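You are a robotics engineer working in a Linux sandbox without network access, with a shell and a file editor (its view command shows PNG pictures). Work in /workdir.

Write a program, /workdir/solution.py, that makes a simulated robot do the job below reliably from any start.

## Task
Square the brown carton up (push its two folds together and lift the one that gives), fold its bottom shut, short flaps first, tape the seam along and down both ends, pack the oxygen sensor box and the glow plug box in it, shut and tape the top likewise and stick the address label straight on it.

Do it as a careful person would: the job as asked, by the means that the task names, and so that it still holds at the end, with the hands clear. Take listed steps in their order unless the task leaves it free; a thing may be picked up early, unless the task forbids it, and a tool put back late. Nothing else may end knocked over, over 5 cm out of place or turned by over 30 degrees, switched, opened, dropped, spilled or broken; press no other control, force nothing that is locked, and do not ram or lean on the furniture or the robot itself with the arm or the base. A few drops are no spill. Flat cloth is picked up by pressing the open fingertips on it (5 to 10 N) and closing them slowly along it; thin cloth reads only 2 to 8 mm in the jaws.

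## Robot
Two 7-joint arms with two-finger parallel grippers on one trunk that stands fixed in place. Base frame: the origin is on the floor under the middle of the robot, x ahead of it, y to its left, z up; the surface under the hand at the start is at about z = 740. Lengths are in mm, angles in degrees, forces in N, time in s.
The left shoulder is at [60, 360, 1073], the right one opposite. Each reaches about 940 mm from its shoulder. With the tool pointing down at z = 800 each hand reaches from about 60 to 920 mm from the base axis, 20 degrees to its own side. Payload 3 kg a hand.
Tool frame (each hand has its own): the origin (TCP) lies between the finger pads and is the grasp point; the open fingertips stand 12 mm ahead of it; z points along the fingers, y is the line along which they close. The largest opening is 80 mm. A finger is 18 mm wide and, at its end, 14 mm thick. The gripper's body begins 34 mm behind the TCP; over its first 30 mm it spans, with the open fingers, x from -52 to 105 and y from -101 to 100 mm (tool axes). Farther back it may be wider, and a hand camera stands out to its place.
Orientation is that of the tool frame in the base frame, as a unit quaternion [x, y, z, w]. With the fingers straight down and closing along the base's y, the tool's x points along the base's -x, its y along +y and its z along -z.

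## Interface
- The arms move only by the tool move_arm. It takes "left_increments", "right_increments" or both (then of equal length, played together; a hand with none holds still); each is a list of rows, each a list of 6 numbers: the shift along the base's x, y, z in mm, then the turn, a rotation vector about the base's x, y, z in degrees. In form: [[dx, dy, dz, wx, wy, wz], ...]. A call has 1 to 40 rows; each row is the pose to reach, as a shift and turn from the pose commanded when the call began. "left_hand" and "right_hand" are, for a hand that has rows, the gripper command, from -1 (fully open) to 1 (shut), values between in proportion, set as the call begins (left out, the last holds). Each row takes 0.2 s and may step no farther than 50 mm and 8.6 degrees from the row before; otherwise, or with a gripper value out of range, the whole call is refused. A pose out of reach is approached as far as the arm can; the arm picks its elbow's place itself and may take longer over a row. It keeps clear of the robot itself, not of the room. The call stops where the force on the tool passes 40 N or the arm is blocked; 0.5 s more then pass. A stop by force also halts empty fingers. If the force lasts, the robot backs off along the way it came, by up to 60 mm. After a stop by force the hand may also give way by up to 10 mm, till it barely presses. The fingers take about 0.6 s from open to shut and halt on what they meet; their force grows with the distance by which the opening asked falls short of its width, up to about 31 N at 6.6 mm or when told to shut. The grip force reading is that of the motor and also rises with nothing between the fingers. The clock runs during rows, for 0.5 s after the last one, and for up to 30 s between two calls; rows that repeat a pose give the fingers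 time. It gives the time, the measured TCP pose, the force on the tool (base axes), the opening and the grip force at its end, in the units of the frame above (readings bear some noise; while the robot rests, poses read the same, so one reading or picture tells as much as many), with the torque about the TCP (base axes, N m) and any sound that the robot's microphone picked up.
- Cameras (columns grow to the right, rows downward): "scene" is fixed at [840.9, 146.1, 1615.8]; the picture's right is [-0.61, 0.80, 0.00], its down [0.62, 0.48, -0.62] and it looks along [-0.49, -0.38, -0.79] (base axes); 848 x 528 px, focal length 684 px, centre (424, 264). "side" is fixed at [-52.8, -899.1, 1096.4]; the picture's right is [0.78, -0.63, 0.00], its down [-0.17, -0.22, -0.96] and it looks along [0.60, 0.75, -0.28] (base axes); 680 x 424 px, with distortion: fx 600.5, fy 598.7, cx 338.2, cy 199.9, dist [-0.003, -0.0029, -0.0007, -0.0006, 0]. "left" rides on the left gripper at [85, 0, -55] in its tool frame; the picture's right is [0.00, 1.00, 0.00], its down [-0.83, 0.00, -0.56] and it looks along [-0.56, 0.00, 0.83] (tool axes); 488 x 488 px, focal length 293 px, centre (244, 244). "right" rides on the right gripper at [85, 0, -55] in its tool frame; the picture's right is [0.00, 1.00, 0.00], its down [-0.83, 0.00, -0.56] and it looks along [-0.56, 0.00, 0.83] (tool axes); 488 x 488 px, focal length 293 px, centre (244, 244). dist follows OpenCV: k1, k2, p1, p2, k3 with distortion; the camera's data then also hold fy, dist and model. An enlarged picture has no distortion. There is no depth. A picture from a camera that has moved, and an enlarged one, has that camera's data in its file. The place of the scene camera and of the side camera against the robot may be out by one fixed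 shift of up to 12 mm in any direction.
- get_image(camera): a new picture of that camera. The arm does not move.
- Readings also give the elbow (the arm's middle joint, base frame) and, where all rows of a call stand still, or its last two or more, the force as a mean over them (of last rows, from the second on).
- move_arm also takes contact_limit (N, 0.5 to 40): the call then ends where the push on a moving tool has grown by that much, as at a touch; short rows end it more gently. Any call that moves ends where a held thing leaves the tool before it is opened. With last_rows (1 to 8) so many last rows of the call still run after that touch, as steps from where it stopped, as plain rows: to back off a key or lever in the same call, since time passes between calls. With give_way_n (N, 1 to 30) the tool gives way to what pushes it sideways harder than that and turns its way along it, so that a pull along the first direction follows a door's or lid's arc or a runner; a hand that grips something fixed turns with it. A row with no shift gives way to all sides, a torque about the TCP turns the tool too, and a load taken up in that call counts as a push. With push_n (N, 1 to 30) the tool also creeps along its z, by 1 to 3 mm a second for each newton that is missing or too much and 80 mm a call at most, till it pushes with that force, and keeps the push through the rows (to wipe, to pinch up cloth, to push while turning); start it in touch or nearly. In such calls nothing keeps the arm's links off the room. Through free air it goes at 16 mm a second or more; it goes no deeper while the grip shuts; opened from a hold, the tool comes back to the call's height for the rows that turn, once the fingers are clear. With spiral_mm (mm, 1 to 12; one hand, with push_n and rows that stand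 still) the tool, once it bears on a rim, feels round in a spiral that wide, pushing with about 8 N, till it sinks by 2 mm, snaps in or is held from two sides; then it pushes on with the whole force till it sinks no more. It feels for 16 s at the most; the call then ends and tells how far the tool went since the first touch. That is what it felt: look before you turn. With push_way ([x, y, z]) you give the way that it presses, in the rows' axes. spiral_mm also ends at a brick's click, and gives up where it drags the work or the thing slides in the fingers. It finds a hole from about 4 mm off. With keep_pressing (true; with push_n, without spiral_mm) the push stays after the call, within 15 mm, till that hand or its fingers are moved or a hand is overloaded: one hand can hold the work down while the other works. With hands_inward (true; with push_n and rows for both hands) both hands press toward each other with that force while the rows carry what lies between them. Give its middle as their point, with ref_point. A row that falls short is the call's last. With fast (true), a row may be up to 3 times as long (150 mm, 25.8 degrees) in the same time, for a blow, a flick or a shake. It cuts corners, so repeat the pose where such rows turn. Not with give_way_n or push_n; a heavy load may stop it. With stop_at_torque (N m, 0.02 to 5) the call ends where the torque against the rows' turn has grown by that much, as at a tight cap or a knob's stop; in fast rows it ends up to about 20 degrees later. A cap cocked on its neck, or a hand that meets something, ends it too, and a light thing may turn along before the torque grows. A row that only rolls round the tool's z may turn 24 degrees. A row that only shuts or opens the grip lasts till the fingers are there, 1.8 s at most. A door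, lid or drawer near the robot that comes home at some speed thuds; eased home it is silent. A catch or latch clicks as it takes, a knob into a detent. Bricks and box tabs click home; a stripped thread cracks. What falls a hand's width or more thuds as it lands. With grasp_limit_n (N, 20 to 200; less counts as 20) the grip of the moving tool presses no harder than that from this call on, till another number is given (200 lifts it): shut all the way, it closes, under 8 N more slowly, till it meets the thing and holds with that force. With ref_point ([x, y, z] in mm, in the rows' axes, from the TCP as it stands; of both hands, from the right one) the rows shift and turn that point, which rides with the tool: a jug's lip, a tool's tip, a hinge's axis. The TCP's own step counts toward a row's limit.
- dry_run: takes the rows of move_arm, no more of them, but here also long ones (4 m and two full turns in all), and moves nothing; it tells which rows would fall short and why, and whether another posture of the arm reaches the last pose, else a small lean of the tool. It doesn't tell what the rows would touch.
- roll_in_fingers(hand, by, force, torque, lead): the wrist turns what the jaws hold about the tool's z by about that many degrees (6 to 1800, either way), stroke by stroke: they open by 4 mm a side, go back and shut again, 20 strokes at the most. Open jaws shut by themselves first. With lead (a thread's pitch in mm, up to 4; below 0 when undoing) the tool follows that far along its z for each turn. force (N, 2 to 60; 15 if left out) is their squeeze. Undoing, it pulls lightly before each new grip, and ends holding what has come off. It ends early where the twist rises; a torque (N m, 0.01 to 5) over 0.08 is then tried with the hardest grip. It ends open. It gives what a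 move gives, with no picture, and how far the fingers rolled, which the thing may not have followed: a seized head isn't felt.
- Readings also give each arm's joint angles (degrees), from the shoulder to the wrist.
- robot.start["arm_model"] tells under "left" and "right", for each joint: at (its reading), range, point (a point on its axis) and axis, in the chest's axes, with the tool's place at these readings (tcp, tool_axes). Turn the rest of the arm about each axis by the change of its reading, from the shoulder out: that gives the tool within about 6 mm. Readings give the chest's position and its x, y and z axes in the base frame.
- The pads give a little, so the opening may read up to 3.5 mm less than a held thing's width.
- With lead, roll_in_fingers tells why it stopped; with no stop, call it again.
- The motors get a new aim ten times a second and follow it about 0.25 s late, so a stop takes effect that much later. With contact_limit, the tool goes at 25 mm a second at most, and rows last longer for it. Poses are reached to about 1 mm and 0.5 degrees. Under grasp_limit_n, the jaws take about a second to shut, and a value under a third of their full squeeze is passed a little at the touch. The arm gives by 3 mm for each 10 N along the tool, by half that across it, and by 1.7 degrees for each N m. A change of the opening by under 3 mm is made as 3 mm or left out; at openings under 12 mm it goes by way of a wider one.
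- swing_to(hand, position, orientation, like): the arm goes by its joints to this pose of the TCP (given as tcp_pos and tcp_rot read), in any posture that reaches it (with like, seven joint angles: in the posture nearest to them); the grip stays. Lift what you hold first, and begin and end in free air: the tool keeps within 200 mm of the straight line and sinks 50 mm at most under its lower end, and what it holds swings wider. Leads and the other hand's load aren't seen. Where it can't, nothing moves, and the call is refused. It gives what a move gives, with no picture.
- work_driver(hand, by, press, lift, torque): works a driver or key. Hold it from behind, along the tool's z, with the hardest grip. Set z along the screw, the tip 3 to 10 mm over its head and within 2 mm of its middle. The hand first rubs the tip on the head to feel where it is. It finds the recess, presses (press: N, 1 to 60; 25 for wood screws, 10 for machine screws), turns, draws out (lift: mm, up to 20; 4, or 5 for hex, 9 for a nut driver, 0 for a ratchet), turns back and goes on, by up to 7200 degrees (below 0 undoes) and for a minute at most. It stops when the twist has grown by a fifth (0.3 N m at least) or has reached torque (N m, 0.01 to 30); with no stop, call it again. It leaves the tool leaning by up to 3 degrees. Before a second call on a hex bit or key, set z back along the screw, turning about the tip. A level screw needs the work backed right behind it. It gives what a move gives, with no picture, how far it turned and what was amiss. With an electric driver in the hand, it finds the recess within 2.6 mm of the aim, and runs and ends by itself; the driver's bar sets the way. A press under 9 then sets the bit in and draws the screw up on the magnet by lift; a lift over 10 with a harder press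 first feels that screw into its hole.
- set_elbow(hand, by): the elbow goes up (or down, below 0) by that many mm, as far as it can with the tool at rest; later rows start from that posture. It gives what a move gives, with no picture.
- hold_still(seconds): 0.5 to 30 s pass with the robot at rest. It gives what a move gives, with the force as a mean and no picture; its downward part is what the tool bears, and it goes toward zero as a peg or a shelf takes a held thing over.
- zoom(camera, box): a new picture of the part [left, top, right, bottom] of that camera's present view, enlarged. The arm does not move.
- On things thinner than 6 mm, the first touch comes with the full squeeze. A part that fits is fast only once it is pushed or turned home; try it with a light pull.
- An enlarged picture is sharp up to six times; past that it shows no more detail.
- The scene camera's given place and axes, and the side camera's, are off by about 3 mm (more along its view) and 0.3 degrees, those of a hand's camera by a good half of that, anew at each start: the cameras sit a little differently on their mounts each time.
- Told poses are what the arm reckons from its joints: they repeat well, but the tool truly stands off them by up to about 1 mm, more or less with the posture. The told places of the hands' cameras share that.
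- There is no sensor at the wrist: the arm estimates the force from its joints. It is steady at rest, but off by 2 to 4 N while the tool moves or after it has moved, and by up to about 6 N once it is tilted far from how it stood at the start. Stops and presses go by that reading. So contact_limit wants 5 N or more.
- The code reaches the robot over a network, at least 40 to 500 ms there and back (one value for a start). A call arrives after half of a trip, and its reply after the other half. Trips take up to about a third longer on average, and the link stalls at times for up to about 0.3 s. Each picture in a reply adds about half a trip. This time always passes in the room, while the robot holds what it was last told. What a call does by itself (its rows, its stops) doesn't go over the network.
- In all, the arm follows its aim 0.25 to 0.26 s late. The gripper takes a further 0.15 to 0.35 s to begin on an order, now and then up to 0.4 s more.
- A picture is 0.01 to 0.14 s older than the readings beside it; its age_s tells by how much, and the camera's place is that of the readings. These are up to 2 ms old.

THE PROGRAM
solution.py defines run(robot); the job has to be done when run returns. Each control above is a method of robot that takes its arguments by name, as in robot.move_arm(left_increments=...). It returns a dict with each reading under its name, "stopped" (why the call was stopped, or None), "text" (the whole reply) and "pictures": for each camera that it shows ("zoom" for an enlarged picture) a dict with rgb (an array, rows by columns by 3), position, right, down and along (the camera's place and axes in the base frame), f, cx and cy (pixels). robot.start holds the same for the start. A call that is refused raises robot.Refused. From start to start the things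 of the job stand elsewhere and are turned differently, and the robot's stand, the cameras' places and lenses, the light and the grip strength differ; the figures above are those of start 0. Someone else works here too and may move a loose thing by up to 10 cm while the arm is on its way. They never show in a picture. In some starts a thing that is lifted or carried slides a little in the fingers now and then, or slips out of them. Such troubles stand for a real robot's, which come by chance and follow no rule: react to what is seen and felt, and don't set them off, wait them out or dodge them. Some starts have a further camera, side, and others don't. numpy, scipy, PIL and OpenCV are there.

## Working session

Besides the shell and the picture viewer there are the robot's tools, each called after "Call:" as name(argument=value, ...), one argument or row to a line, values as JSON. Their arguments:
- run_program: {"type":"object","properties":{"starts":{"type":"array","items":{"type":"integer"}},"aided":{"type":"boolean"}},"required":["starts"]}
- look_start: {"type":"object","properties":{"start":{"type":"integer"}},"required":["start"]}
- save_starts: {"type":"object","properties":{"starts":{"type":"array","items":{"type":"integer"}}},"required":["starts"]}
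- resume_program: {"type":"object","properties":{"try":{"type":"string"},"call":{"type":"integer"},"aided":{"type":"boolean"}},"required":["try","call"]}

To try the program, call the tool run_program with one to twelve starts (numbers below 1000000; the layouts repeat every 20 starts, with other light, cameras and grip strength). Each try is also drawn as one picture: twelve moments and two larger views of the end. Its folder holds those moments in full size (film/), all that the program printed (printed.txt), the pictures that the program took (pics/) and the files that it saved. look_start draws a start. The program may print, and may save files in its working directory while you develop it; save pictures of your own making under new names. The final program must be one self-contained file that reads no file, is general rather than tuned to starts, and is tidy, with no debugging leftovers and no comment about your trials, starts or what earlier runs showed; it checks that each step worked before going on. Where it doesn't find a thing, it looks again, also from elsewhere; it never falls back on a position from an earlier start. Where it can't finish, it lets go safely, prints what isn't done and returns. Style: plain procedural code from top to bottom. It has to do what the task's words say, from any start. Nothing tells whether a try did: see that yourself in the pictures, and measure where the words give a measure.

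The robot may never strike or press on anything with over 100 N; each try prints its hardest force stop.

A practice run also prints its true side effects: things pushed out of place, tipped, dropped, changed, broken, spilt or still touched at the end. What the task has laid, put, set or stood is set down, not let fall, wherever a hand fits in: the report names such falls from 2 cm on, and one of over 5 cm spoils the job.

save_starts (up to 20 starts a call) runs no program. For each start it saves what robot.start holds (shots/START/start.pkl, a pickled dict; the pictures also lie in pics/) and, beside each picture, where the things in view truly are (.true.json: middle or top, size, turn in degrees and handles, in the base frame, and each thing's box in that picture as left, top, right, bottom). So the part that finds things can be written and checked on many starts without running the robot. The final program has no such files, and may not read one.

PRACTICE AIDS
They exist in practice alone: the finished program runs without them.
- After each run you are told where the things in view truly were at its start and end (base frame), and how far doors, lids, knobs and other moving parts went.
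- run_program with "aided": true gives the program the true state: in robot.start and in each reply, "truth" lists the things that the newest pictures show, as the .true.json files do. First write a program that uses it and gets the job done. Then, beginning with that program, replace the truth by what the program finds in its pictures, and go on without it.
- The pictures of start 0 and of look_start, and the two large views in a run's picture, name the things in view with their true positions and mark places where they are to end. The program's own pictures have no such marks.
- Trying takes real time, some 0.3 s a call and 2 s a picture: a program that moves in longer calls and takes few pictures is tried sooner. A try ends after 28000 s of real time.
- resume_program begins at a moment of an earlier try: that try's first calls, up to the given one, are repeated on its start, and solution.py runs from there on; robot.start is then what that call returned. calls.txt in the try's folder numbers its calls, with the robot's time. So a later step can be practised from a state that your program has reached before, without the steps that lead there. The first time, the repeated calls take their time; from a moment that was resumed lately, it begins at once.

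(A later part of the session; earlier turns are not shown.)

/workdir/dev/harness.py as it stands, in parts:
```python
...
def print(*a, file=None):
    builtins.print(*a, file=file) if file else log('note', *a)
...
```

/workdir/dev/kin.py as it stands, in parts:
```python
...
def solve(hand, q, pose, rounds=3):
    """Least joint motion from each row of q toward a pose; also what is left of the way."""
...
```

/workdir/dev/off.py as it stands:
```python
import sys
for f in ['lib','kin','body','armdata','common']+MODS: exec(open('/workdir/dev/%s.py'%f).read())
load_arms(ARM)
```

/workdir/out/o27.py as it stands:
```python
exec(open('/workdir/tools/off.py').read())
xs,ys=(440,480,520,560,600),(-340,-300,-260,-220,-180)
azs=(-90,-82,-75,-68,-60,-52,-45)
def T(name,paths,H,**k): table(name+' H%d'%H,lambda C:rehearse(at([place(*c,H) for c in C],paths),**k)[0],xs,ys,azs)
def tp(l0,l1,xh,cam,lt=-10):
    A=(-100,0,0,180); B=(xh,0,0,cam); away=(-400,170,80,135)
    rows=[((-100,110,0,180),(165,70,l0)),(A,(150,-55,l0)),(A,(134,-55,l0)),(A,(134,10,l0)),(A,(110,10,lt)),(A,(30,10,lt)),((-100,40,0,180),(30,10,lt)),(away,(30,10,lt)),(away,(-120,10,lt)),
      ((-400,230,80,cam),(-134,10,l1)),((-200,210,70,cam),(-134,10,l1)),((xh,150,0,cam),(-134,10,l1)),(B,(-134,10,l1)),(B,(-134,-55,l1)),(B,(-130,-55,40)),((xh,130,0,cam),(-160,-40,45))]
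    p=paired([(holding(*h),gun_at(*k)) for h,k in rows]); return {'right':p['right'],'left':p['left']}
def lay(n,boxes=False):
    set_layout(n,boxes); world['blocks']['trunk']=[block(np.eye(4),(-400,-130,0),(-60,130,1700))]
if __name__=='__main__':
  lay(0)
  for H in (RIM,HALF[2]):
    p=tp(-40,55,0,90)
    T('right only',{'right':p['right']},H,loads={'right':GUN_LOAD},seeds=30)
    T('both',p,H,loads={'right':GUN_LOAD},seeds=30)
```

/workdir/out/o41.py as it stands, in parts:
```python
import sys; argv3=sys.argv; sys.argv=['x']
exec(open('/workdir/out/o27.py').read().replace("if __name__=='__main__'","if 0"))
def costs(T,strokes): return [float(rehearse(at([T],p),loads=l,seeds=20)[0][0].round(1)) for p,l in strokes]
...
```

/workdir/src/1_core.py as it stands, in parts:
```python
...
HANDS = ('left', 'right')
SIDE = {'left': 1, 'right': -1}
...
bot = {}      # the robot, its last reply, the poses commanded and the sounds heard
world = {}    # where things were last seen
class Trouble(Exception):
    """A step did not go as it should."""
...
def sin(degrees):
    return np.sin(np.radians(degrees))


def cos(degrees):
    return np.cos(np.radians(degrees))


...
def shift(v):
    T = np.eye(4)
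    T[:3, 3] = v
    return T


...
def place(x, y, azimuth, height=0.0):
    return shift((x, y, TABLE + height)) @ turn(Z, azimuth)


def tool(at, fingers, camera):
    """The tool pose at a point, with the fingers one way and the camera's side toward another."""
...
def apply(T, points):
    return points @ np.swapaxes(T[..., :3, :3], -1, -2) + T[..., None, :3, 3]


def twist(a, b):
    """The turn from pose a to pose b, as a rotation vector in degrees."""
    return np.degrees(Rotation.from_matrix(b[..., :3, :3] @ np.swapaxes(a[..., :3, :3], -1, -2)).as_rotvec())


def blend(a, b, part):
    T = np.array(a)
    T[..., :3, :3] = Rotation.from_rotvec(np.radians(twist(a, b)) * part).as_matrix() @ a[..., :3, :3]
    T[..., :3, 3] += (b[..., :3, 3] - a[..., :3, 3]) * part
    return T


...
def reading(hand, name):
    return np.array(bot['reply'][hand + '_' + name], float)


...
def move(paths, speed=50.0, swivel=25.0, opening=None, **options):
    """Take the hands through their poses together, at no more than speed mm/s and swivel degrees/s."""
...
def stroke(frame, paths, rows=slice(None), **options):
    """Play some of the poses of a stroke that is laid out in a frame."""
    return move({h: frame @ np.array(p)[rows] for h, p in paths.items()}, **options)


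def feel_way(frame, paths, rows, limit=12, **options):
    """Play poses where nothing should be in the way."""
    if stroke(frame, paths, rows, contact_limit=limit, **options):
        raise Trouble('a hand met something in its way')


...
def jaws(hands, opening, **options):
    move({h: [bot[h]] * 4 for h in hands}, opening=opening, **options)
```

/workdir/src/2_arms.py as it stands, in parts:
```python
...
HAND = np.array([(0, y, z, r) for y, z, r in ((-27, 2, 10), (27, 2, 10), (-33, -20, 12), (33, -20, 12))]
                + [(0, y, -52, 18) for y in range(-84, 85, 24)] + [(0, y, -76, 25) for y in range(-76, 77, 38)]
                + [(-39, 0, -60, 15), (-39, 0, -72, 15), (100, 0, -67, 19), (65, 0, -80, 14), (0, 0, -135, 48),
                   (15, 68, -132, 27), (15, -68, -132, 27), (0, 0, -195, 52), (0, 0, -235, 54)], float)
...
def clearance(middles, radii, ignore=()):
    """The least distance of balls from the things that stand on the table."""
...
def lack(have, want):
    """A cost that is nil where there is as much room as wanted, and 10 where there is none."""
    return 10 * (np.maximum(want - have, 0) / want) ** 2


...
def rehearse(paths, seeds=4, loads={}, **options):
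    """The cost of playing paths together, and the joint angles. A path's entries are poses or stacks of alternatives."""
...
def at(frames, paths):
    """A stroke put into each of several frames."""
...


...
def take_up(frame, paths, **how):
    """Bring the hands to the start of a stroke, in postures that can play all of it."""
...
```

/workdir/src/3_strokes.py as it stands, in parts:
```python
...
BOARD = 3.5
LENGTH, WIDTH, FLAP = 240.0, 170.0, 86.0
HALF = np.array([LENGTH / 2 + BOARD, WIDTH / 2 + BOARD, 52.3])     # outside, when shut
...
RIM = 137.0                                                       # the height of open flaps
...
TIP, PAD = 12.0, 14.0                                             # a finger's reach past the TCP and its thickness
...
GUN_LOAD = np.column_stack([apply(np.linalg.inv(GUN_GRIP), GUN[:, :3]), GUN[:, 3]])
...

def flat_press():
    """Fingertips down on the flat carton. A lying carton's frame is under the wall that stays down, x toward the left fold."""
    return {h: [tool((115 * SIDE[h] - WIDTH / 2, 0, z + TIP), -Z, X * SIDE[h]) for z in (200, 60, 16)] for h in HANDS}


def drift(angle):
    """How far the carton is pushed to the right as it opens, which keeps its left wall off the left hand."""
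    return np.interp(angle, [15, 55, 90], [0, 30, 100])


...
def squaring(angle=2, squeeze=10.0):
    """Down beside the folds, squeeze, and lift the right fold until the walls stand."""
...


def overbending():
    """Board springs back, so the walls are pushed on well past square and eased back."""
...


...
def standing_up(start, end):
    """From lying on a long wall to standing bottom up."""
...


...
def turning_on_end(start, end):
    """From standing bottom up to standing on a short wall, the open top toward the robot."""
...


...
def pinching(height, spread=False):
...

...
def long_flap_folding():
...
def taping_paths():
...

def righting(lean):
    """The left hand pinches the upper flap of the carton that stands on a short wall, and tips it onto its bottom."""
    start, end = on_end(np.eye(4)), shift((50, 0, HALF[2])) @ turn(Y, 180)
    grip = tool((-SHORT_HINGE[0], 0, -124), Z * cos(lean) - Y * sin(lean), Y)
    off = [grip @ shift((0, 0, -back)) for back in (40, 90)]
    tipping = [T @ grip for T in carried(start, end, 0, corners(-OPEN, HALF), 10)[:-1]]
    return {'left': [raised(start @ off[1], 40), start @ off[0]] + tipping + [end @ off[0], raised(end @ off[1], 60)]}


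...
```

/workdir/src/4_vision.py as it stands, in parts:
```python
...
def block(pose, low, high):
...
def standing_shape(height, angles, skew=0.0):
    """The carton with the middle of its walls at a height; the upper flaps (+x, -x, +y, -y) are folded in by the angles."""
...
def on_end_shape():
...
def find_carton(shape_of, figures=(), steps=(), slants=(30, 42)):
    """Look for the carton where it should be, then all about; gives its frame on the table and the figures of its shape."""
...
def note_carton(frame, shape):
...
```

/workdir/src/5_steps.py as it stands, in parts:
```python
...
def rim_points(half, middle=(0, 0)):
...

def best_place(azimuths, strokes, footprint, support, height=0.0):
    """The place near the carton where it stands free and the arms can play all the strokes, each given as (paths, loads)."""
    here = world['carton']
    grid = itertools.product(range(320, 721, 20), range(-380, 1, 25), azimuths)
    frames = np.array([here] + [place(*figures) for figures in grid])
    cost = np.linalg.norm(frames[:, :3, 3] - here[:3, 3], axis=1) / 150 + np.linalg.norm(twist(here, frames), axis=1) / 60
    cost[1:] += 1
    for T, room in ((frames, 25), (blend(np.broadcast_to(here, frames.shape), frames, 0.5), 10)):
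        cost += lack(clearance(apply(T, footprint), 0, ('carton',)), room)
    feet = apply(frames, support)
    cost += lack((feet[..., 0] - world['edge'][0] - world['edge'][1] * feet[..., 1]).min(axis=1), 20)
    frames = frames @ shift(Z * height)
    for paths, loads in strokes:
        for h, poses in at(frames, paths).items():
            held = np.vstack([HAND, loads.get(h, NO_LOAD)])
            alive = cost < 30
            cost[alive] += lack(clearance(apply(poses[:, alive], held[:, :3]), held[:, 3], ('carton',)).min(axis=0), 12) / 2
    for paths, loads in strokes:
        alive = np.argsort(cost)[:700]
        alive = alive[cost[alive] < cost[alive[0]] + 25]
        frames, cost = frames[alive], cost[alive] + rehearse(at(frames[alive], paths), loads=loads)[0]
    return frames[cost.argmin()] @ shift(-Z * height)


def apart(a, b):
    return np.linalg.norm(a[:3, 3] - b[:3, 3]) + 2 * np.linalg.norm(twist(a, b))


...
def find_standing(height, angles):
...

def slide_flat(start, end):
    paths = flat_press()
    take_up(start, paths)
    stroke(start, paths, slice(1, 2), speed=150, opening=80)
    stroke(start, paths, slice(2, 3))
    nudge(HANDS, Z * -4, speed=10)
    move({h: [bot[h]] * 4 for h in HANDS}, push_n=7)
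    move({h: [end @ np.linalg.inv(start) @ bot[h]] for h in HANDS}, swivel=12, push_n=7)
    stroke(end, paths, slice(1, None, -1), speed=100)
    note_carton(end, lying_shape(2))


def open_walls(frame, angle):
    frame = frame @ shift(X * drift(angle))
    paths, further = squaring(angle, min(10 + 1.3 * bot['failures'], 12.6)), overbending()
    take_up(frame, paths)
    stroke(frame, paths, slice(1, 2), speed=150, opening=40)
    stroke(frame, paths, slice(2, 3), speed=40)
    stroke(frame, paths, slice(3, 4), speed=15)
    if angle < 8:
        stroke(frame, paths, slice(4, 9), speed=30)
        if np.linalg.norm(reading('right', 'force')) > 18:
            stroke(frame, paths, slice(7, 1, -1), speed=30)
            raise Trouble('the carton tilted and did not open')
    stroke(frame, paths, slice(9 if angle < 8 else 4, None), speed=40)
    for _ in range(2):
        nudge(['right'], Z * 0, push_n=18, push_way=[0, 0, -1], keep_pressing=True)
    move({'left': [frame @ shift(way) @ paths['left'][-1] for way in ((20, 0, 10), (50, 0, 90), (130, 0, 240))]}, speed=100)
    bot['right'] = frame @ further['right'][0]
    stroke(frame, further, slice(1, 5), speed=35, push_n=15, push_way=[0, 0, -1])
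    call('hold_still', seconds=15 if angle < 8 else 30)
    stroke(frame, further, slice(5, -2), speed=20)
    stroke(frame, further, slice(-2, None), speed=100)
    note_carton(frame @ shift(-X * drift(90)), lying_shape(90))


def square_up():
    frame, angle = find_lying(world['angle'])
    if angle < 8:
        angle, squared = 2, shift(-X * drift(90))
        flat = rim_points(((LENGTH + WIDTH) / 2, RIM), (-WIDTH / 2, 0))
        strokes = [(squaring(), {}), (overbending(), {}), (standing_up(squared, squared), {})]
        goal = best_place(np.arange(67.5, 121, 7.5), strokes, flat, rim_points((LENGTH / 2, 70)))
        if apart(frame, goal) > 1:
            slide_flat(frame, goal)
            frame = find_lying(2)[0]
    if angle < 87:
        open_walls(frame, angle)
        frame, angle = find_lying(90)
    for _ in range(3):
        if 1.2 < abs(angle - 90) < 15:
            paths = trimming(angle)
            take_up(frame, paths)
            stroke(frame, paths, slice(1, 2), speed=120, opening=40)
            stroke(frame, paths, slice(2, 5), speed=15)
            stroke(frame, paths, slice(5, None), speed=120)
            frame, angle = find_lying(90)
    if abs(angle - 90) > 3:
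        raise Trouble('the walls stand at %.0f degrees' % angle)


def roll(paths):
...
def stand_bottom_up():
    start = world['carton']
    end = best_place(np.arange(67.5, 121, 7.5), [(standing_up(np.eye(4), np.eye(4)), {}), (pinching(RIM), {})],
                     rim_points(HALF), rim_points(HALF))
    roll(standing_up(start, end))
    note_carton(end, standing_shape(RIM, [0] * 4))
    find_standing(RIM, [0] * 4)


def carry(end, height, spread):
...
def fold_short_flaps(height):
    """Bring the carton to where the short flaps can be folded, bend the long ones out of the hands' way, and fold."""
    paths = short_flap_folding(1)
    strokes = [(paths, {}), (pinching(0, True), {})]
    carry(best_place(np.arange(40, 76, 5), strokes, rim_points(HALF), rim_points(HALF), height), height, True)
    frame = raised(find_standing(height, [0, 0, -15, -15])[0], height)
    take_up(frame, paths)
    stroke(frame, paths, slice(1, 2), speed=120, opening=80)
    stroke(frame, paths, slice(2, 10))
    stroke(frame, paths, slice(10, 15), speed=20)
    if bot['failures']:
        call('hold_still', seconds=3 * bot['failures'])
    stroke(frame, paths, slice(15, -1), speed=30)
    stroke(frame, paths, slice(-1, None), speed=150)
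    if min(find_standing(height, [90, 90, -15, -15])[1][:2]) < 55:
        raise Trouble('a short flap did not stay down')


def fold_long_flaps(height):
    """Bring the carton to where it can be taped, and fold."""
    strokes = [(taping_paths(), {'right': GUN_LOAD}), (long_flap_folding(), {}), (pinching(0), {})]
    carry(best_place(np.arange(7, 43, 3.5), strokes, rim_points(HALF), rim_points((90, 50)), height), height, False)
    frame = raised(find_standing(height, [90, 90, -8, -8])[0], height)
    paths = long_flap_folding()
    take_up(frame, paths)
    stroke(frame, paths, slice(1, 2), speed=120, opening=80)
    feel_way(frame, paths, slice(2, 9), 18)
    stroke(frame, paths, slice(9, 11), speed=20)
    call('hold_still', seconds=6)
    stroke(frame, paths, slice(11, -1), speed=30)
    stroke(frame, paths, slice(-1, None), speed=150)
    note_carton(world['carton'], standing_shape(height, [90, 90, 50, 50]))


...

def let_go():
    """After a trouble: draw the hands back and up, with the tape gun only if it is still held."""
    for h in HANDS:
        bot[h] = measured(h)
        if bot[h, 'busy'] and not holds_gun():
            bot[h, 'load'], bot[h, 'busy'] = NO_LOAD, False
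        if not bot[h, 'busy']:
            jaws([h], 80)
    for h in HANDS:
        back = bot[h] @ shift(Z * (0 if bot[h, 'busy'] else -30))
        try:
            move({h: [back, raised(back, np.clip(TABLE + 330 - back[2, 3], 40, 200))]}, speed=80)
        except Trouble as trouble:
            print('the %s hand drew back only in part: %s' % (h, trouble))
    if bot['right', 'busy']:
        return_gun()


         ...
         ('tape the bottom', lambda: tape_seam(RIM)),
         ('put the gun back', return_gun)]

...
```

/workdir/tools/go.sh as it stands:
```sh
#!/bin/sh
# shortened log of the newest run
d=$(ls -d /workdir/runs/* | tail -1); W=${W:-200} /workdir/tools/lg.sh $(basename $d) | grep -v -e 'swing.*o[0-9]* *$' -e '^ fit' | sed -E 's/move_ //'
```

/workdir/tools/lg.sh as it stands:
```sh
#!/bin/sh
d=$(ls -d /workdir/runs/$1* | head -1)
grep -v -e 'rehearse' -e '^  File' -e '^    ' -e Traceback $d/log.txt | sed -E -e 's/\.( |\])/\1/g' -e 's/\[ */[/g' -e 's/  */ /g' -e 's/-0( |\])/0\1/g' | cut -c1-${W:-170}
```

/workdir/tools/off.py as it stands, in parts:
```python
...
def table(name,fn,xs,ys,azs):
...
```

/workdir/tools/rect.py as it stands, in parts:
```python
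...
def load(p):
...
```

View /workdir/out/t.png

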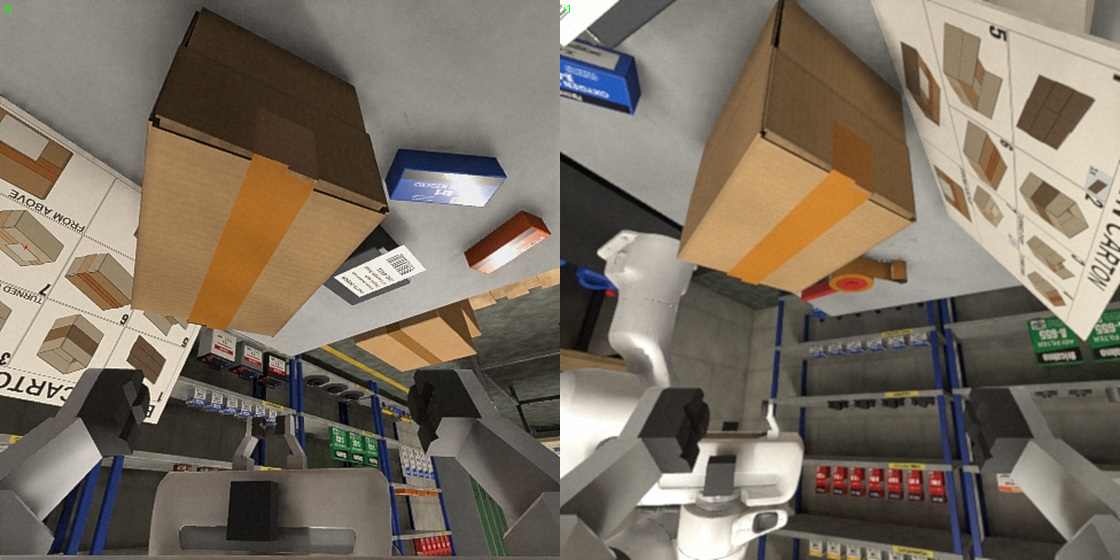

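```bash
cd /workdir
cat > out/o42.py <<'E'
import sys; argv3=sys.argv; sys.argv=['x']
exec(open('/workdir/out/o27.py').read().replace("if __name__=='__main__'","if 0"))
world['blocks']={'trunk':[block(np.eye(4),(-400,-130,0),(-60,130,1700))]}
xs=list(range(420,621,40)); ys=list(range(-280,-119,40))
def T(name,paths,azs,**k): table(name,lambda C:rehearse(at([place(*c) for c in C],paths),seeds=8,**k)[0],xs,ys,azs)
I=np.eye(4)
if 'o42' in argv3[0]:
    T('on end',turning_on_end(I,I),[-10,0,10,20,30,40])
    T('righting 30',righting(30),[-10,0,10,20,30,40])
    T('righting 0',righting(0),[-10,0,10,20,30,40])
E
time python3 out/o42.py | sed 's/  #/  ./g'
```

```text
## on end 1.6s cols y [-280, -240, -200, -160, -120] az [-10, 0, 10, 20, 30, 40]
420   0  0  0  1  5 |   0  0  0  0  0 |   0  0  0  0  0 |   . 87  7  2  0 |   .  .  .  .  . |   9 10 89  .  .
460   0  0  0  0  0 |   0  0  0  0  0 |   0  0  0  0  0 |   8  4  1  0  0 |   .  .  .  .  . |  11  .  .  .  .
500   0  0  0  0  0 |   0  0  0  0  0 |   0  0  0  0  0 |   2  0  0  0  0 |   .  .  .  .  8 |   .  .  .  .  .
540   0  0  0  0  0 |   0  0  0  0  0 |   0  0  0  0  0 |   0  0  0  0  0 |   .  .  .  6  1 |   .  .  .  .  .
580   0  0  0  0  0 |   0  0  0  0  0 |   0  0  0  0  0 |   0  0  0  0  0 |   . 10  5  1  0 |   .  .  .  .  .
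620   0  0  0  0  0 |   0  0  0  0  0 |   0  0  0  0  0 |   0  0  0  0  0 |  15  4  1  0  0 |   .  .  .  .  .
## righting 30 0.5s cols y [-280, -240, -200, -160, -120] az [-10, 0, 10, 20, 30, 40]
420   0  2  4  9 42 |   2  0  0  2  6 |  40 13 12 12 12 |   . 63 16 23 29 |   .  . 86 32  4 |   .  .  . 94 51
460   .  4  7 12 74 |   0  0  0  2  6 |  23  2  0  0  0 |  86 45 11  0  0 |   .  . 79 35  5 |   .  .  .  . 69
500   .  . 15 84  . |   .  0  0  2  5 |  17  0  0  0  0 |  87 46 11  0  0 |   .  . 83 38  6 |   .  .  .  . 81
540   .  .  .  .  . |   .  .  1  4  7 |   .  0  0  0  0 |  85 41  8  0  0 |  95 95 78 35  5 |  75  . 79 77 59
580   .  .  .  .  . |   .  .  . 62 11 |   .  .  0  0  0 |   . 21  2  0  0 |  37 49 40 17  1 |  25 33 26 30 22
620   .  .  .  .  . |   .  .  .  .  . |   .  .  .  .  1 |   .  .  0  0  0 |   . 11  9  1  0 |   1  3  1  3  1
## righting 0 0.4s cols y [-280, -240, -200, -160, -120] az [-10, 0, 10, 20, 30, 40]
420   .  .  . 43 43 |   .  . 36 31 64 |   .  .  . 79 39 |   .  .  .  . 75 |   .  .  .  .  . |   .  .  .  .  .
460   .  .  .  .  0 |   .  .  .  0  0 |   .  . 80 41  8 |   .  .  .  . 80 |   .  .  .  .  . |   .  .  .  .  .
500   .  .  .  .  . |   .  .  .  .  0 |   .  .  .  . 14 |   .  .  .  . 98 |   .  .  .  .  . |   .  .  .  . 91
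540   .  .  .  .  . |   .  .  .  .  . |   .  .  .  .  . |   .  .  .  . 78 |   .  .  . 97 85 |   .  .  .  . 38
580   .  .  .  .  . |   .  .  .  .  . |   .  .  .  .  . |   .  .  .  .  . |   .  .  .  . 28 |   .  .  .  .  6
620   .  .  .  .  . |   .  .  .  .  . |   .  .  .  .  . |   .  .  .  .  . |   .  .  .  .  . |   .  .  .  . 45
real	0m2.928s
user	0m2.928s
sys	0m0.136s
```

```bash
cd /workdir && python3 - <<'E'
s=open('src/3_strokes.py').read()
a=s.index('def flat_press'); b=s.index('def drift')
s=s[:a]+'''def pressing(middle, spot, camera):
    """The fingertips of both hands come down on a face, on either side of its middle."""
    return {h: [tool(middle + np.multiply(spot, SIDE[h]) + Z * (up + TIP), -Z, camera * SIDE[h]) for up in (170, 50, 9, 5)] for h in HANDS}


def flat_press():
    """A lying carton's frame is under the wall that stays down, x toward the left fold."""
    return pressing((-WIDTH / 2, 0, 2 * BOARD), (115, 0, 0), X)


def shut_press(height):
    return pressing(Z * (height + HALF[2]), (-62, 55, 0), Y)


'''+s[b:]
open('src/3_strokes.py','w').write(s)
s=open('src/5_steps.py').read()
a=s.index('def slide_flat'); b=s.index('def open_walls')
s=s[:a]+'''def slide(paths, end):
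    """Press on the carton with both hands and slide it over the table."""
    start = world['carton']
    take_up(start, paths)
    stroke(start, paths, slice(1, 2), speed=150, opening=70)
    stroke(start, paths, slice(2, 3))
    stroke(start, paths, slice(3, 4), speed=10)
    move({h: [bot[h]] * 4 for h in HANDS}, push_n=7)
    move({h: [end @ np.linalg.inv(start) @ bot[h]] for h in HANDS}, swivel=12, push_n=7)
    stroke(end, paths, slice(1, None, -1), speed=100)
    world['carton'] = end
    world['blocks']['carton'] = [(end @ np.linalg.solve(start, T), half) for T, half in world['blocks']['carton']]


'''+s[b:]
s=s.replace("            slide_flat(frame, goal)\n","            slide(flat_press(), goal)\n")
a=s.index('def let_go')
s=s[:a]+'''def turn_on_end():
    start = find_standing(RIM, [90] * 4)[0]
    here = np.eye(4)
    strokes = [(turning_on_end(here, here), {}), (righting(), {}), (shut_press(RIM), {})]
    goal = best_place(np.arange(-10, 21, 5), strokes, rim_points((155, HALF[1]), (18, 0)), rim_points((60, 60)))
    if apart(start, goal) > 1:
        slide(shut_press(RIM), goal)
        start = find_standing(RIM, [90] * 4)[0]
    roll(turning_on_end(start, goal))
    note_carton(goal, on_end_shape())


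def set_upright():
    frame, paths = find_carton(on_end_shape)[0], righting()
    take_up(frame, paths)
    stroke(frame, paths, slice(1, 2), speed=80, opening=50)
    feel_way(frame, paths, slice(2, 3))
    jaws(['left'], 0)
    if not 1.5 < reading('left', 'opening') < 6:
        raise Trouble('the flap is not between the fingers')
    stroke(frame, paths, slice(3, -2), swivel=15)
    jaws(['left'], 50)
    stroke(frame, paths, slice(-2, None), speed=80)
    note_carton(frame @ shift(X * 50), standing_shape(HALF[2], [0] * 4))
    find_standing(HALF[2], [0] * 4)


'''+s[a:]
s=s.replace("""         ('put the gun back', return_gun)]""","""         ('put the gun back', return_gun),
         ('turn the carton on end', turn_on_end),
         ('set it upright', set_upright)]""")
open('src/5_steps.py','w').write(s)
s=open('src/3_strokes.py').read()
s=s.replace("def righting(lean):","def righting():").replace("Z * cos(lean) - Y * sin(lean), Y)","Z * cos(30) - Y * sin(30), Y)")
open('src/3_strokes.py','w').write(s)
E
python3 tools/build.py from=086:8 verbose=1
```

```text
resume 086_start0 call 178
```

Call:
resume_program(
  try="086_start0",
  call=178,
  aided=true,
)

```text
start 0: the program ran to its end; ended at 432 s after 6 calls; force stops 0; side effects: none; picture: runs/087_start0/film.png
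truly, at the start (base frame, mm): brown carton middle [370.0, -215.0, 742.0], turned -90.0 degrees; oxygen sensor box middle [353.0, -21.0, 760.0], turned 133.0 degrees; brown carton inside top [325.0, -215.0, 828.0], turned -90.0 degrees; glow plug box middle [326.0, 179.0, 757.0], turned -155.0 degrees; address label middle [485.0, 40.0, 815.0], turned -90.0 degrees; brown carton back top flap middle [464.0, -385.0, 752.0], turned to 0.0 degrees (shut 90.0, open 0.0); brown carton right top flap middle [460.0, -420.0, 745.0], turned to -0.0 degrees (shut 90.0, open 0.0); label feeder middle [511.0, 40.0, 777.0], turned -90.0 degrees; brown carton back wall middle [370.0, -385.0, 752.0], turned to 178.0 degrees (shut 90.0, open 0.0); brown carton right wall middle [370.0, -420.0, 745.0], turned to 2.0 degrees (shut 90.0, open 0.0); red tape gun middle [384.0, -636.0, 769.0], turned 10.0 degrees; leaflet middle [769.0, -300.0, 873.0], turned -90.0 degrees; brown carton front top flap middle [464.0, -215.0, 742.0], turned to 0.0 degrees (shut 90.0, open 0.0); brown carton back bottom flap middle [276.0, -385.0, 752.0], turned to 0.0 degrees (shut 90.0, open 0.0); brown carton right bottom flap middle [280.0, -420.0, 745.0], turned to -0.0 degrees (shut 90.0, open 0.0); brown carton left top flap middle [460.0, -180.0, 749.0], turned to 0.0 degrees (shut 90.0, open 0.0)
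truly, at the end (base frame, mm): brown carton middle [489.0, -129.0, 876.0], turned -154.0 degrees; oxygen sensor box middle [353.0, -21.0, 760.0], turned 133.0 degrees; brown carton inside top [527.0, -207.0, 921.0], turned -154.0 degrees; glow plug box middle [326.0, 179.0, 757.0], turned -155.0 degrees; address label middle [485.0, 40.0, 815.0], turned -90.0 degrees; brown carton right bottom flap middle [454.0, -244.0, 922.0], turned to 91.5 degrees (shut 90.0, open 0.0); brown carton front bottom flap middle [508.0, -168.0, 927.0], turned to 90.3 degrees (shut 90.0, open 0.0); brown carton back bottom flap middle [540.0, -249.0, 927.0], turned to 90.3 degrees (shut 90.0, open 0.0)
truly, parts that move: brown carton back top flap turns from 90 (shut) to 0 (open) degrees: 0 at the start, 0 to 1.5 on the way, 1.2 at the end; brown carton right top flap turns from 90 (shut) to 0 (open) degrees: -0 at the start, -0 to -0 on the way, 0 at the end; brown carton back wall turns from 90 (shut) to 0 (open) degrees: 178 at the start, 92.2 to 178 on the way, 92.3 at the end; brown carton right wall turns from 90 (shut) to 0 (open) degrees: 2 at the start, 2 to 87.8 on the way, 87.7 at the end; brown carton front top flap turns from 90 (shut) to 0 (open) degrees: 0 at the start, 0 to 1.6 on the way, 1.6 at the end; brown carton back bottom flap turns from 90 (shut) to 0 (open) degrees: 0 at the start, 0 to 90.3 on the way, 90.3 at the end; brown carton right bottom flap turns from 90 (shut) to 0 (open) degrees: -0 at the start, -0 to 91.7 on the way, 91.5 at the end; brown carton left top flap turns from 90 (shut) to 0 (open) degrees: 0 at the start, 0 to 0 on the way, 0 at the end
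FAILED 8 turn the carton on end Trouble('the arms have no room for this')
```

```bash
cd /workdir && grep -e '^ carton' -e '^ place' -e rehearse runs/087_start0/log.txt | cut -c1-150; cat > out/o43.py <<'E'
exec(open('/workdir/tools/off.py').read())
b,w,_=pickle.load(open('/workdir/runs/086_start0/state8.pkl','rb')); bot.update(b); world.update(w)
print({k:[(T[:3,3],h) for T,h in v] for k,v in world['blocks'].items() if k in('leaflet','feeder')})
I=np.eye(4)
xs=list(range(400,561,20)); ys=list(range(-330,-179,25))
def T(name,paths,azs,**k): table(name,lambda C:rehearse(at([place(*c) for c in C],paths),seeds=8,**k)[0],xs,ys,azs)
T('on end',turning_on_end(I,I),[-10,0,10,20]); T('right',righting(),[-10,0,10,20]); T('press',shut_press(RIM),[0,10,25])
E
python3 out/o43.py | sed 's/  #/  ./g'
```

```text
  rehearse n64 best 0.2
  rehearse n1 best 0.1
 carton [ 526.5 -211.8   24.7] [97.9 78.7 98.  83.5  1.8] true front [489.0, -129.0, 876.0] yaw -154.0 tilt 90 mid [ 524.  -208.5  876. ] bbf=90 fbf=9
  rehearse n641 best 0.4
  rehearse n504 best 0.6
  rehearse n293 best 21.9
 place [ 340. -180.   -5.] 7s
  rehearse n1 best 216.8
{'feeder': [(array([513.6,  37.6, 777.5]), array([59. , 60. , 37.5])), (array([487.6,  38. , 812.5]), array([57. , 38. ,  2.5]))], 'leaflet': [(array([ 787.9, -302.9,  860.7]), array([ 20. , 210. , 163.9]))]}
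## on end 3.5s cols y [-330, -305, -280, -255, -230, -205, -180] az [-10, 0, 10, 20]
400   2  1  1  1  0  0  2 |   0  0  0  0  0  0  0 |   0  0  0  0  0  0  0 |   .  .  .  .  .  . 10
420   2  2  2  2  1  0  0 |   0  0  0  0  0  0  0 |   0  0  0  0  0  0  0 |   .  .  .  . 33  8  4
440   2  2  2  2  2  1  0 |   0  0  0  0  0  0  0 |   0  0  0  0  0  0  0 |   .  .  . 10  6  3  1
460   2  2  2  2  2  1  1 |   1  1  1  1  0  0  0 |   1  0  0  0  0  0  0 |  78 10  8  5  3  1  0
480   2  2  7 11 11 26 26 |   2  2  2  2  1  1  0 |   2  0  0  0  0  0  0 |  18  6  4  2  1  0  0
500   2  4 10 14 20 45 45 |   2  2  2  2  2  3  4 |   4  0  0  0  0  0  0 |  10  3  2  1  0  0  0
520   2  7 14 14 45 45 45 |   2  2  2  8  8 27 34 |   7  2  2  1  1  1  0 |   2  1  0  0  0  0  0
540   2  7 14 14 45 45 45 |   2  2  6 13 19 34 45 |   5  2  2  2  1  1 12 |   1  0  0  0  0  0  0
560   2  7 14 14 45 45 45 |   3  2 13 14 29 45 45 |   2  2  2  2  7 10 41 |   0  0  0  1  1  1  0
## right 1.1s cols y [-330, -305, -280, -255, -230, -205, -180] az [-10, 0, 10, 20]
400   .  0  0  0  2  4  6 |  37 18  6  0  0  0  0 |   . 73 40 18  5  0  0 |   .  .  . 73 40 17  5
420   . 90  0  1  2  4  6 |  26 12  3  0  0  0  0 |   . 67 32 13  3  0  0 |   .  .  . 75 39 14  2
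440   .  .  4  2  4  5  6 |   .  5  0  0  0  0  1 |  97 59 28  8  1  0  0 |   .  .  . 70 36 12  1
460   .  .  .  3  5  7  9 |   .  5  0  0  0  0  1 |  73 45 22  6  0  0  0 |   .  . 87 56 31 11  1
480   .  .  .  .  7  9 14 |   .  .  1  0  0  0  1 |  62 34 16  3  0  0  0 |   . 94 78 51 25  8  0
500   .  .  .  .  . 12 17 |   .  .  .  1  0  0  1 |   . 33 12  1  0  0  0 |   .  . 84 55 28  9  0
520   .  .  .  .  .  . 21 |   .  .  .  .  1  0  1 |   .  . 10  1  0  0  0 |  97 96 78 51 25  8  0
540   .  .  .  .  .  .  . |   .  .  .  .  .  2  2 |   .  .  .  0  0  0  0 |   .  . 80 50 23  6  0
560   .  .  .  .  .  .  . |   .  .  .  .  .  . 13 |   .  .  .  .  3  3  3 |   .  . 74 46 21  5  0
## press 0.9s cols y [-330, -305, -280, -255, -230, -205, -180] az [0, 10, 25]
400  83 70 59 48 40 33 27 |   .  . 96 86 78 70 64 |  82  .  .  .  .  .  .
420  97 85 73 63 54 47 41 |   .  .  .  . 95 88 82 |  78  .  .  .  .  .  .
440   .  . 90 80 71 63 57 |   .  .  .  .  .  .  . |  76  .  .  .  .  .  .
460   .  .  . 97 88 80 73 |   .  .  .  .  .  .  . |  75  .  .  .  .  .  .
480   .  .  .  .  . 90 80 |   .  .  .  .  .  .  . |  77  .  .  .  .  .  .
500   .  .  .  .  . 92 82 |   .  .  .  .  .  .  . |  80  .  .  .  .  .  .
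520   .  .  .  .  . 94 84 |   .  .  .  .  .  .  . |   .  .  .  .  .  .  .
540   .  .  .  .  . 95 85 |   .  .  .  .  .  .  . |   .  .  .  .  .  .  .
560   .  .  .  .  . 93 83 |   .  .  .  .  .  .  . |   .  .  .  .  .  .  .
```

```bash
cd /workdir && cat > out/o44.py <<'E'
exec(open('/workdir/tools/off.py').read())
xs=list(range(420,621,50)); ys=list(range(-280,-129,50))
def T(name,paths,azs,**k): table(name,lambda C:rehearse(at([place(*c) for c in C],paths),seeds=8,**k)[0],xs,ys,azs)
for spot,cam in (((-90,65,0),Y),((90,65,0),Y),((90,65,0),-X),((90,65,0),X)):
    T('press %s %s'%(spot,cam),pressing(Z*189,spot,cam),[-10,5,20,35,45])
E
python3 out/o44.py | sed 's/  #/  ./g'
```

```text
## press (-90, 65, 0) [0. 1. 0.] 0.3s cols y [-280, -230, -180, -130] az [-10, 5, 20, 35, 45]
420   2  0  0  0 |  29 21 13  7 |  71 58 45 39 |  97  .  . 98 |  57 90  .  .
470  19  7  0  0 |  52 39 30 14 |   .  . 71 63 |   .  .  .  . |  57 92  .  .
520  26 10  1  0 |  76 58 35 14 |   .  . 87 60 |   .  .  .  . |  59 75  .  .
570  20  6  0  0 |  67 48 25  7 |   .  . 71 52 |  89  .  .  . |   . 86 98  .
620   9  1  0  0 |  54 34 15  3 |   . 89 63 43 |   .  .  .  . |   . 93  .  .
## press (90, 65, 0) [0. 1. 0.] 0.3s cols y [-280, -230, -180, -130] az [-10, 5, 20, 35, 45]
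420  11 10  6  2 |   8  7  4  1 |   3  3  2  1 |   0  0  0  0 |   0  0  0  0
470   .  1  0  0 |   0  0  0  0 |   0  0  0  0 |   0  0  0  0 |   0  0  0  0
520   .  .  0  0 |   .  0  0  0 |   0  0  0  0 |   0  0  0  0 |   0  0  0  0
570   .  .  .  0 |   .  .  0  0 |   .  0  0  0 |   3  0  0  0 |   0  0  0  0
620   .  .  .  . |   .  .  . 24 |   .  . 18  0 |   . 37  0  0 |   .  0  0  0
## press (90, 65, 0) [-1. -0. -0.] 0.3s cols y [-280, -230, -180, -130] az [-10, 5, 20, 35, 45]
420  11  8  4  1 |   6  6  3  1 |   5  2  1  1 |   1  1  0  0 |   1  3  0  0
470   .  1  0  0 |   0  0  0  0 |   0  0  0  0 |   3  0  0  0 |   9 10  3  0
520   .  .  0  0 |   .  0  0  0 |   0  0  0  0 |   7  3  0  0 |  10 10 10  7
570   .  .  .  0 |   .  .  0  0 |   .  0  0  0 |  12 10  4  0 |  11 11 11 11
620   .  .  .  . |   .  .  . 26 |   .  . 23  0 |   . 97  1  1 |   . 11 11 11
## press (90, 65, 0) [1. 0. 0.] 0.3s cols y [-280, -230, -180, -130] az [-10, 5, 20, 35, 45]
420  11 10  6  1 |  10  9  5  1 |   4  4  2  1 |   1  1  0  0 |   0  0  0  0
470   .  1  0  0 |   1  0  0  0 |   0  0  0  0 |   0  0  0  0 |   0  0  0  0
520   .  .  0  0 |   .  0  0  0 |   0  0  0  0 |   0  0  0  0 |   0  0  0  0
570   .  .  .  0 |   .  .  0  0 |   .  0  0  0 |   3  0  0  0 |   0  0  0  0
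620   .  .  .  . |   .  .  . 35 |   .  . 18  0 |   .  .  0  0 |   .  0  0  0
```

```bash
cd /workdir && python3 - <<'E'
s=open('src/3_strokes.py').read()
s=s.replace("(-62, 55, 0), Y)","(80, 66, 0), Y)")
open('src/3_strokes.py','w').write(s)
s=open('src/5_steps.py').read()
s=s.replace("speed=150, opening=70)","speed=150, opening=50)")
a=s.index('def best_place'); b=s.index('def apart')
s=s[:a]+'''def best_place(azimuths, strokes, means, footprint, support, height=0.0):
    """The place near the carton where it stands free and the arms can play all the strokes, and the one that brings it there."""
    here = world['carton']
    grid = itertools.product(range(320, 721, 20), range(-380, 1, 25), azimuths)
    frames = np.array([here] + [place(*figures) for figures in grid])
    cost = np.linalg.norm(frames[:, :3, 3] - here[:3, 3], axis=1) / 150 + np.linalg.norm(twist(here, frames), axis=1) / 60
    away = np.arange(len(frames)) > 0
    cost += 1.5 * away
    for T, room in ((frames, 25), (blend(np.broadcast_to(here, frames.shape), frames, 0.5), 10)):
        cost += lack(clearance(apply(T, footprint), 0, ('carton',)), room)
    feet = apply(frames, support)
    cost += lack((feet[..., 0] - world['edge'][0] - world['edge'][1] * feet[..., 1]).min(axis=1), 20)
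    frames = frames @ shift(Z * height)
    for paths in strokes:
        for poses in at(frames, paths).values():
            alive = cost < 30
            cost[alive] += lack(clearance(apply(poses[:, alive], HAND[:, :3]), HAND[:, 3], ('carton',)).min(axis=0), 12) / 2
    for paths in [*strokes, means]:
        alive = np.argsort(cost)[:700]
        alive = alive[cost[alive] < cost[alive[0]] + 25]
        frames, cost, away = frames[alive], cost[alive], away[alive]
        cost += rehearse(at(frames, paths), loads=getattr(paths, 'loads', {}))[0] * (away | (paths is not means))
    return frames[cost.argmin()] @ shift(-Z * height)


'''+s[b:]
s=s.replace("rehearse(at(frames, paths), loads=getattr(paths, 'loads', {}))[0]","rehearse(at(frames, paths), loads=loads if paths is strokes[0] else {})[0]").replace("footprint, support, height=0.0):","footprint, support, height=0.0, loads={}):")
s=s.replace("""        strokes = [(squaring(), {}), (overbending(), {}), (standing_up(squared, squared), {})]
        goal = best_place(np.arange(67.5, 121, 7.5), strokes, flat,""","""        strokes = [squaring(), overbending(), standing_up(squared, squared)]
        goal = best_place(np.arange(67.5, 121, 7.5), strokes, flat_press(), flat,""")
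s=s.replace("""    end = best_place(np.arange(67.5, 121, 7.5), [(standing_up(np.eye(4), np.eye(4)), {}), (pinching(RIM), {})],
                     rim_points(HALF), rim_points(HALF))""","""    paths = standing_up(np.eye(4), np.eye(4))
    end = best_place(np.arange(67.5, 121, 7.5), [pinching(RIM)], paths, rim_points(HALF), rim_points(HALF))""")
s=s.replace("""    strokes = [(paths, {}), (pinching(0, True), {})]
    carry(best_place(np.arange(40, 76, 5), strokes, rim_points(HALF), rim_points(HALF), height), height, True)""","""    carry(best_place(np.arange(40, 76, 5), [paths, pinching(0, True)], pinching(0), rim_points(HALF), rim_points(HALF), height), height, True)""")
s=s.replace("""    strokes = [(taping_paths(), {'right': GUN_LOAD}), (long_flap_folding(), {}), (pinching(0), {})]
    carry(best_place(np.arange(7, 43, 3.5), strokes, rim_points(HALF), rim_points((90, 50)), height), height, False)""","""    goal = best_place(np.arange(7, 43, 3.5), [taping_paths(), long_flap_folding()], pinching(0), rim_points(HALF), rim_points((90, 50)),
                      height, {'right': GUN_LOAD})
    if apart(goal, world['carton']) > 1:
        carry(goal, height, False)""")
s=s.replace("""    strokes = [(turning_on_end(here, here), {}), (righting(), {}), (shut_press(RIM), {})]
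    goal = best_place(np.arange(-10, 21, 5), strokes, rim""","""    goal = best_place(np.arange(-10, 21, 5), [turning_on_end(here, here), righting()], shut_press(RIM), rim""")
open('src/5_steps.py','w').write(s)
E
python3 tools/build.py from=086:8 verbose=1
```

```text
resume 086_start0 call 178
```

Call:
resume_program(
  try="086_start0",
  call=178,
  aided=true,
)

```text
start 0: the program ran to its end; ended at 512 s after 39 calls; force stops 1, the hardest at 54 N; side effects: order carton front top is still touched; picture: runs/088_start0/film.png
truly, at the start (base frame, mm): brown carton middle [370.0, -215.0, 742.0], turned -90.0 degrees; oxygen sensor box middle [353.0, -21.0, 760.0], turned 133.0 degrees; brown carton inside top [325.0, -215.0, 828.0], turned -90.0 degrees; glow plug box middle [326.0, 179.0, 757.0], turned -155.0 degrees; address label middle [485.0, 40.0, 815.0], turned -90.0 degrees; brown carton back top flap middle [464.0, -385.0, 752.0], turned to 0.0 degrees (shut 90.0, open 0.0); brown carton right top flap middle [460.0, -420.0, 745.0], turned to -0.0 degrees (shut 90.0, open 0.0); label feeder middle [511.0, 40.0, 777.0], turned -90.0 degrees; brown carton back wall middle [370.0, -385.0, 752.0], turned to 178.0 degrees (shut 90.0, open 0.0); brown carton right wall middle [370.0, -420.0, 745.0], turned to 2.0 degrees (shut 90.0, open 0.0); red tape gun middle [384.0, -636.0, 769.0], turned 10.0 degrees; leaflet middle [769.0, -300.0, 873.0], turned -90.0 degrees; brown carton front top flap middle [464.0, -215.0, 742.0], turned to 0.0 degrees (shut 90.0, open 0.0); brown carton back bottom flap middle [276.0, -385.0, 752.0], turned to 0.0 degrees (shut 90.0, open 0.0); brown carton right bottom flap middle [280.0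, -420.0, 745.0], turned to -0.0 degrees (shut 90.0, open 0.0); brown carton left top flap middle [460.0, -180.0, 749.0], turned to 0.0 degrees (shut 90.0, open 0.0)
truly, at the end (base frame, mm): brown carton middle [379.0, -135.0, 868.0], turned -131.0 degrees; oxygen sensor box middle [353.0, -21.0, 760.0], turned 133.0 degrees; brown carton inside top [461.0, -188.0, 869.0], turned -131.0 degrees; glow plug box middle [326.0, 179.0, 757.0], turned -155.0 degrees; address label middle [485.0, 40.0, 815.0], turned -90.0 degrees; brown carton right top flap middle [337.0, -263.0, 982.0], turned to 0.8 degrees (shut 90.0, open 0.0); brown carton right wall middle [415.0, -219.0, 990.0], turned to 87.7 degrees (shut 90.0, open 0.0); brown carton front top flap middle [298.0, -183.0, 860.0], turned to 0.9 degrees (shut 90.0, open 0.0); brown carton right bottom flap middle [459.0, -194.0, 951.0], turned to 90.0 degrees (shut 90.0, open 0.0); brown carton front bottom flap middle [444.0, -147.0, 871.0], turned to 90.2 degrees (shut 90.0, open 0.0); brown carton back top flap middle [384.0, -332.0, 862.0], turned to 1.3 degrees (shut 90.0, open 0.0); brown carton back bottom flap middle [487.0, -223.0, 875.0], turned to 90.2 degrees (shut 90.0, open 0.0); brown carton back wall middle [466.0, -286.0, 870.0], turned to 92.3 degrees (shut 90.0, open 0.0); brown carton left top flap middle [352.0, -248.0, 743.0], turned to 4.3 degrees (shut 90.0, open 0.0); label feeder middle [511.0, 40.0, 777.0], turned -90.0 degrees
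truly, parts that move: brown carton back top flap turns from 90 (shut) to 0 (open) degrees: 0 at the start, -2.8 to 1.4 on the way, 1.3 at the end; brown carton right top flap turns from 90 (shut) to 0 (open) degrees: -0 at the start, -0 to 0.8 on the way, 0.8 at the end; brown carton back wall turns from 90 (shut) to 0 (open) degrees: 178 at the start, 92.3 to 178 on the way, 92.3 at the end; brown carton right wall turns from 90 (shut) to 0 (open) degrees: 2 at the start, 2 to 87.7 on the way, 87.7 at the end; brown carton front top flap turns from 90 (shut) to 0 (open) degrees: 0 at the start, 0 to 13 on the way, 0.9 at the end; brown carton back bottom flap turns from 90 (shut) to 0 (open) degrees: 0 at the start, 0 to 90.3 on the way, 90.2 at the end; brown carton right bottom flap turns from 90 (shut) to 0 (open) degrees: -0 at the start, -0 to 91.5 on the way, 90 at the end; brown carton left top flap turns from 90 (shut) to 0 (open) degrees: 0 at the start, 0 to 4.3 on the way, 4.3 at the end
FAILED 9 set it upright Trouble('stopped in row 5 (left hand): the force on the tool passed its limit at 54 N (the readings are from after the stop); the commanded pose is now the measured one')
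```

```bash
cd /workdir && W=250 tools/go.sh | grep -v -e swing -e 'best 0' | cut -c1-215 | head -42; python3 - <<'E'
import cv2
im=cv2.imread('/workdir/runs/088_start0/film.png'); cv2.imwrite('/workdir/out/t.png',im[400:1000])
E
```

```text
STEP 8 turn the carton on end call 178 t 424.5
 #181 L[472 77 1276] F[-1 0 1] o14 R[371 -339 1329] F[-2 0 -1] o79.9 | [489 -129 876] -154.0 t90 bbf=90 fbf=90 lbf=90 rbf=92
 #182 L[472 77 1276] F[-1 0 1] o80 R[371 -339 1329] F[-2 0 -1] o79.9 
 carton [526.5 -211.8 24.8] [102.9 78.6 99.8 82.2 1.6] true front [489.0, -129.0, 876.0] yaw -154.0 tilt 90 mid [524 -208.5 876 ] bbf=90 fbf=90 lbf=90 rbf=92
 place [440 -180 10] 7s
 #187 L[571 -118 1112] F[-1 2 -1] o80 R[481 -305 1112] F[0 -1 -2] o79.9 
 #188 L[572 -118 992] F[0 1 0] o50 R[482 -304 992] F[0 1 0] o49.9 
 #189 L[571 -118 950] F[0 2 -1] o50 R[481 -305 951] F[0 2 0] o49.9 
 #190 L[571 -118 947] F[0 1 0] o50 R[481 -305 946] F[-2 1 1] o49.9 
 #191 L[571 -119 940] F[-2 3 6] o50 R[481 -305 941] F[-4 0 8] o50.2 | [489 -129 876] -154.0 t90 bbf=90 fbf=90 lbf=90 lw=88 rbf=92
 #192 L[508 -102 939] F[3 2 7] o50 R[374 -259 941] F[3 -1 8] o49.7 | [428 -92 874] -169.0 t89 bbf=90 btf=-3 fbf=90 ftf=13 lbf=90 lw=88 rbf=92
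 #193 L[506 -100 1110] F[2 1 -2] o50 R[371 -259 1110] F[0 0 -2] o49.9 | [427 -91 876] -169.0 t90 bbf=90 fbf=90 lbf=90 lw=88 rbf=92
 #196 L[575 52 1232] F[-2 2 -1] o50 R[530 -337 1279] F[-2 -1 -2] o49.9 
 #197 L[575 52 1232] F[-2 2 0] o80 R[530 -337 1279] F[-2 -1 -1] o79.9 
 carton [440.2 -179.1 10.8] [91.1 100.6 81.1 81 2.3] true front [427.0, -91.0, 876.0] yaw -169.0 tilt 90 mid [440.5 -176.5 876 ] bbf=90 fbf=90 lbf=90 lw=88 rbf=92
 #202 L[371 -55 1077] F[-2 -2 -2] o80 R[422 -320 1076] F[-2 2 -2] o79.9 
 #203 L[373 -69 877] F[-2 -2 -3] o45 R[418 -305 877] F[-2 0 -2] o45.1 
 #204 L[377 -84 877] F[-2 -1 -4] o45 R[415 -290 876] F[-2 1 -2] o45.1 
 #205 L[378 -88 877] F[-4 9 -1] o45 R[416 -287 876] F[-2 -9 -2] o45.1 | [428 -93 876] -169.0 t90 bbf=90 fbf=90 lbf=90 lw=88 rbf=92
 #206 L[423 -80 919] F[-3 6 -5] o45 R[458 -279 920] F[-2 -8 -3] o45.4 | [424 -95 871] -67.0 t90 bbf=90 fbf=90 lbf=90 lw=88 rbf=90
 #207 L[421 -72 908] F[-2 -2 -5] o45 R[459 -287 908] F[-3 1 -3] o45.1 | [424 -93 864] -80.0 t92 bbf=90 fbf=90 lbf=90 lw=88 rbf=90
 #208 L[416 -42 1128] F[-2 -2 -4] o45 R[464 -318 1128] F[-2 2 -3] o45.1 
STEP 9 set it upright call 208 t 490.4
 #211 L[528 37 1245] F[0 1 -2] o45 R[486 -339 1290] F[-2 1 -2] o45.1 
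 #212 L[528 37 1245] F[0 1 -2] o80 R[486 -339 1290] F[-2 1 -2] o79.9 
 carton [439.3 -179.9 10.4] [] true front [424.0, -93.0, 864.0] yaw -80.0 tilt 92 mid [439.5 -178.5 863.5] bbf=90 fbf=90 lbf=90 lw=88 rbf=90
 #216 L[233 -172 1026] F[-1 0 5] o79 R[486 -339 1290] F[0 0 -1] o79.9 | [352 -115 880] -140.0 t92 bbf=90 fbf=90 lbf=90 ltf=4 lw=88 rbf=90
 #217 L[269 -190 1010] F[0 -1 6] o48 R[486 -340 1290] F[0 -1 -2] o79.9 ['stopped in row 5 (left hand): the force on the tool passed its limit at 54 N (the readings are from after the stop); the commanded pose is now
FAILED 9 set it upright Trouble('stopped in row 5 (left hand): the force on the tool passed its limit at 54 N (the readings are from after the stop); the commanded pose is now the measured one')
<run_path>.Trouble: stopped in row 5 (left hand): the force on the tool passed its limit at 54 N (the readings are from after the stop); the commanded pose is now the measured one
```

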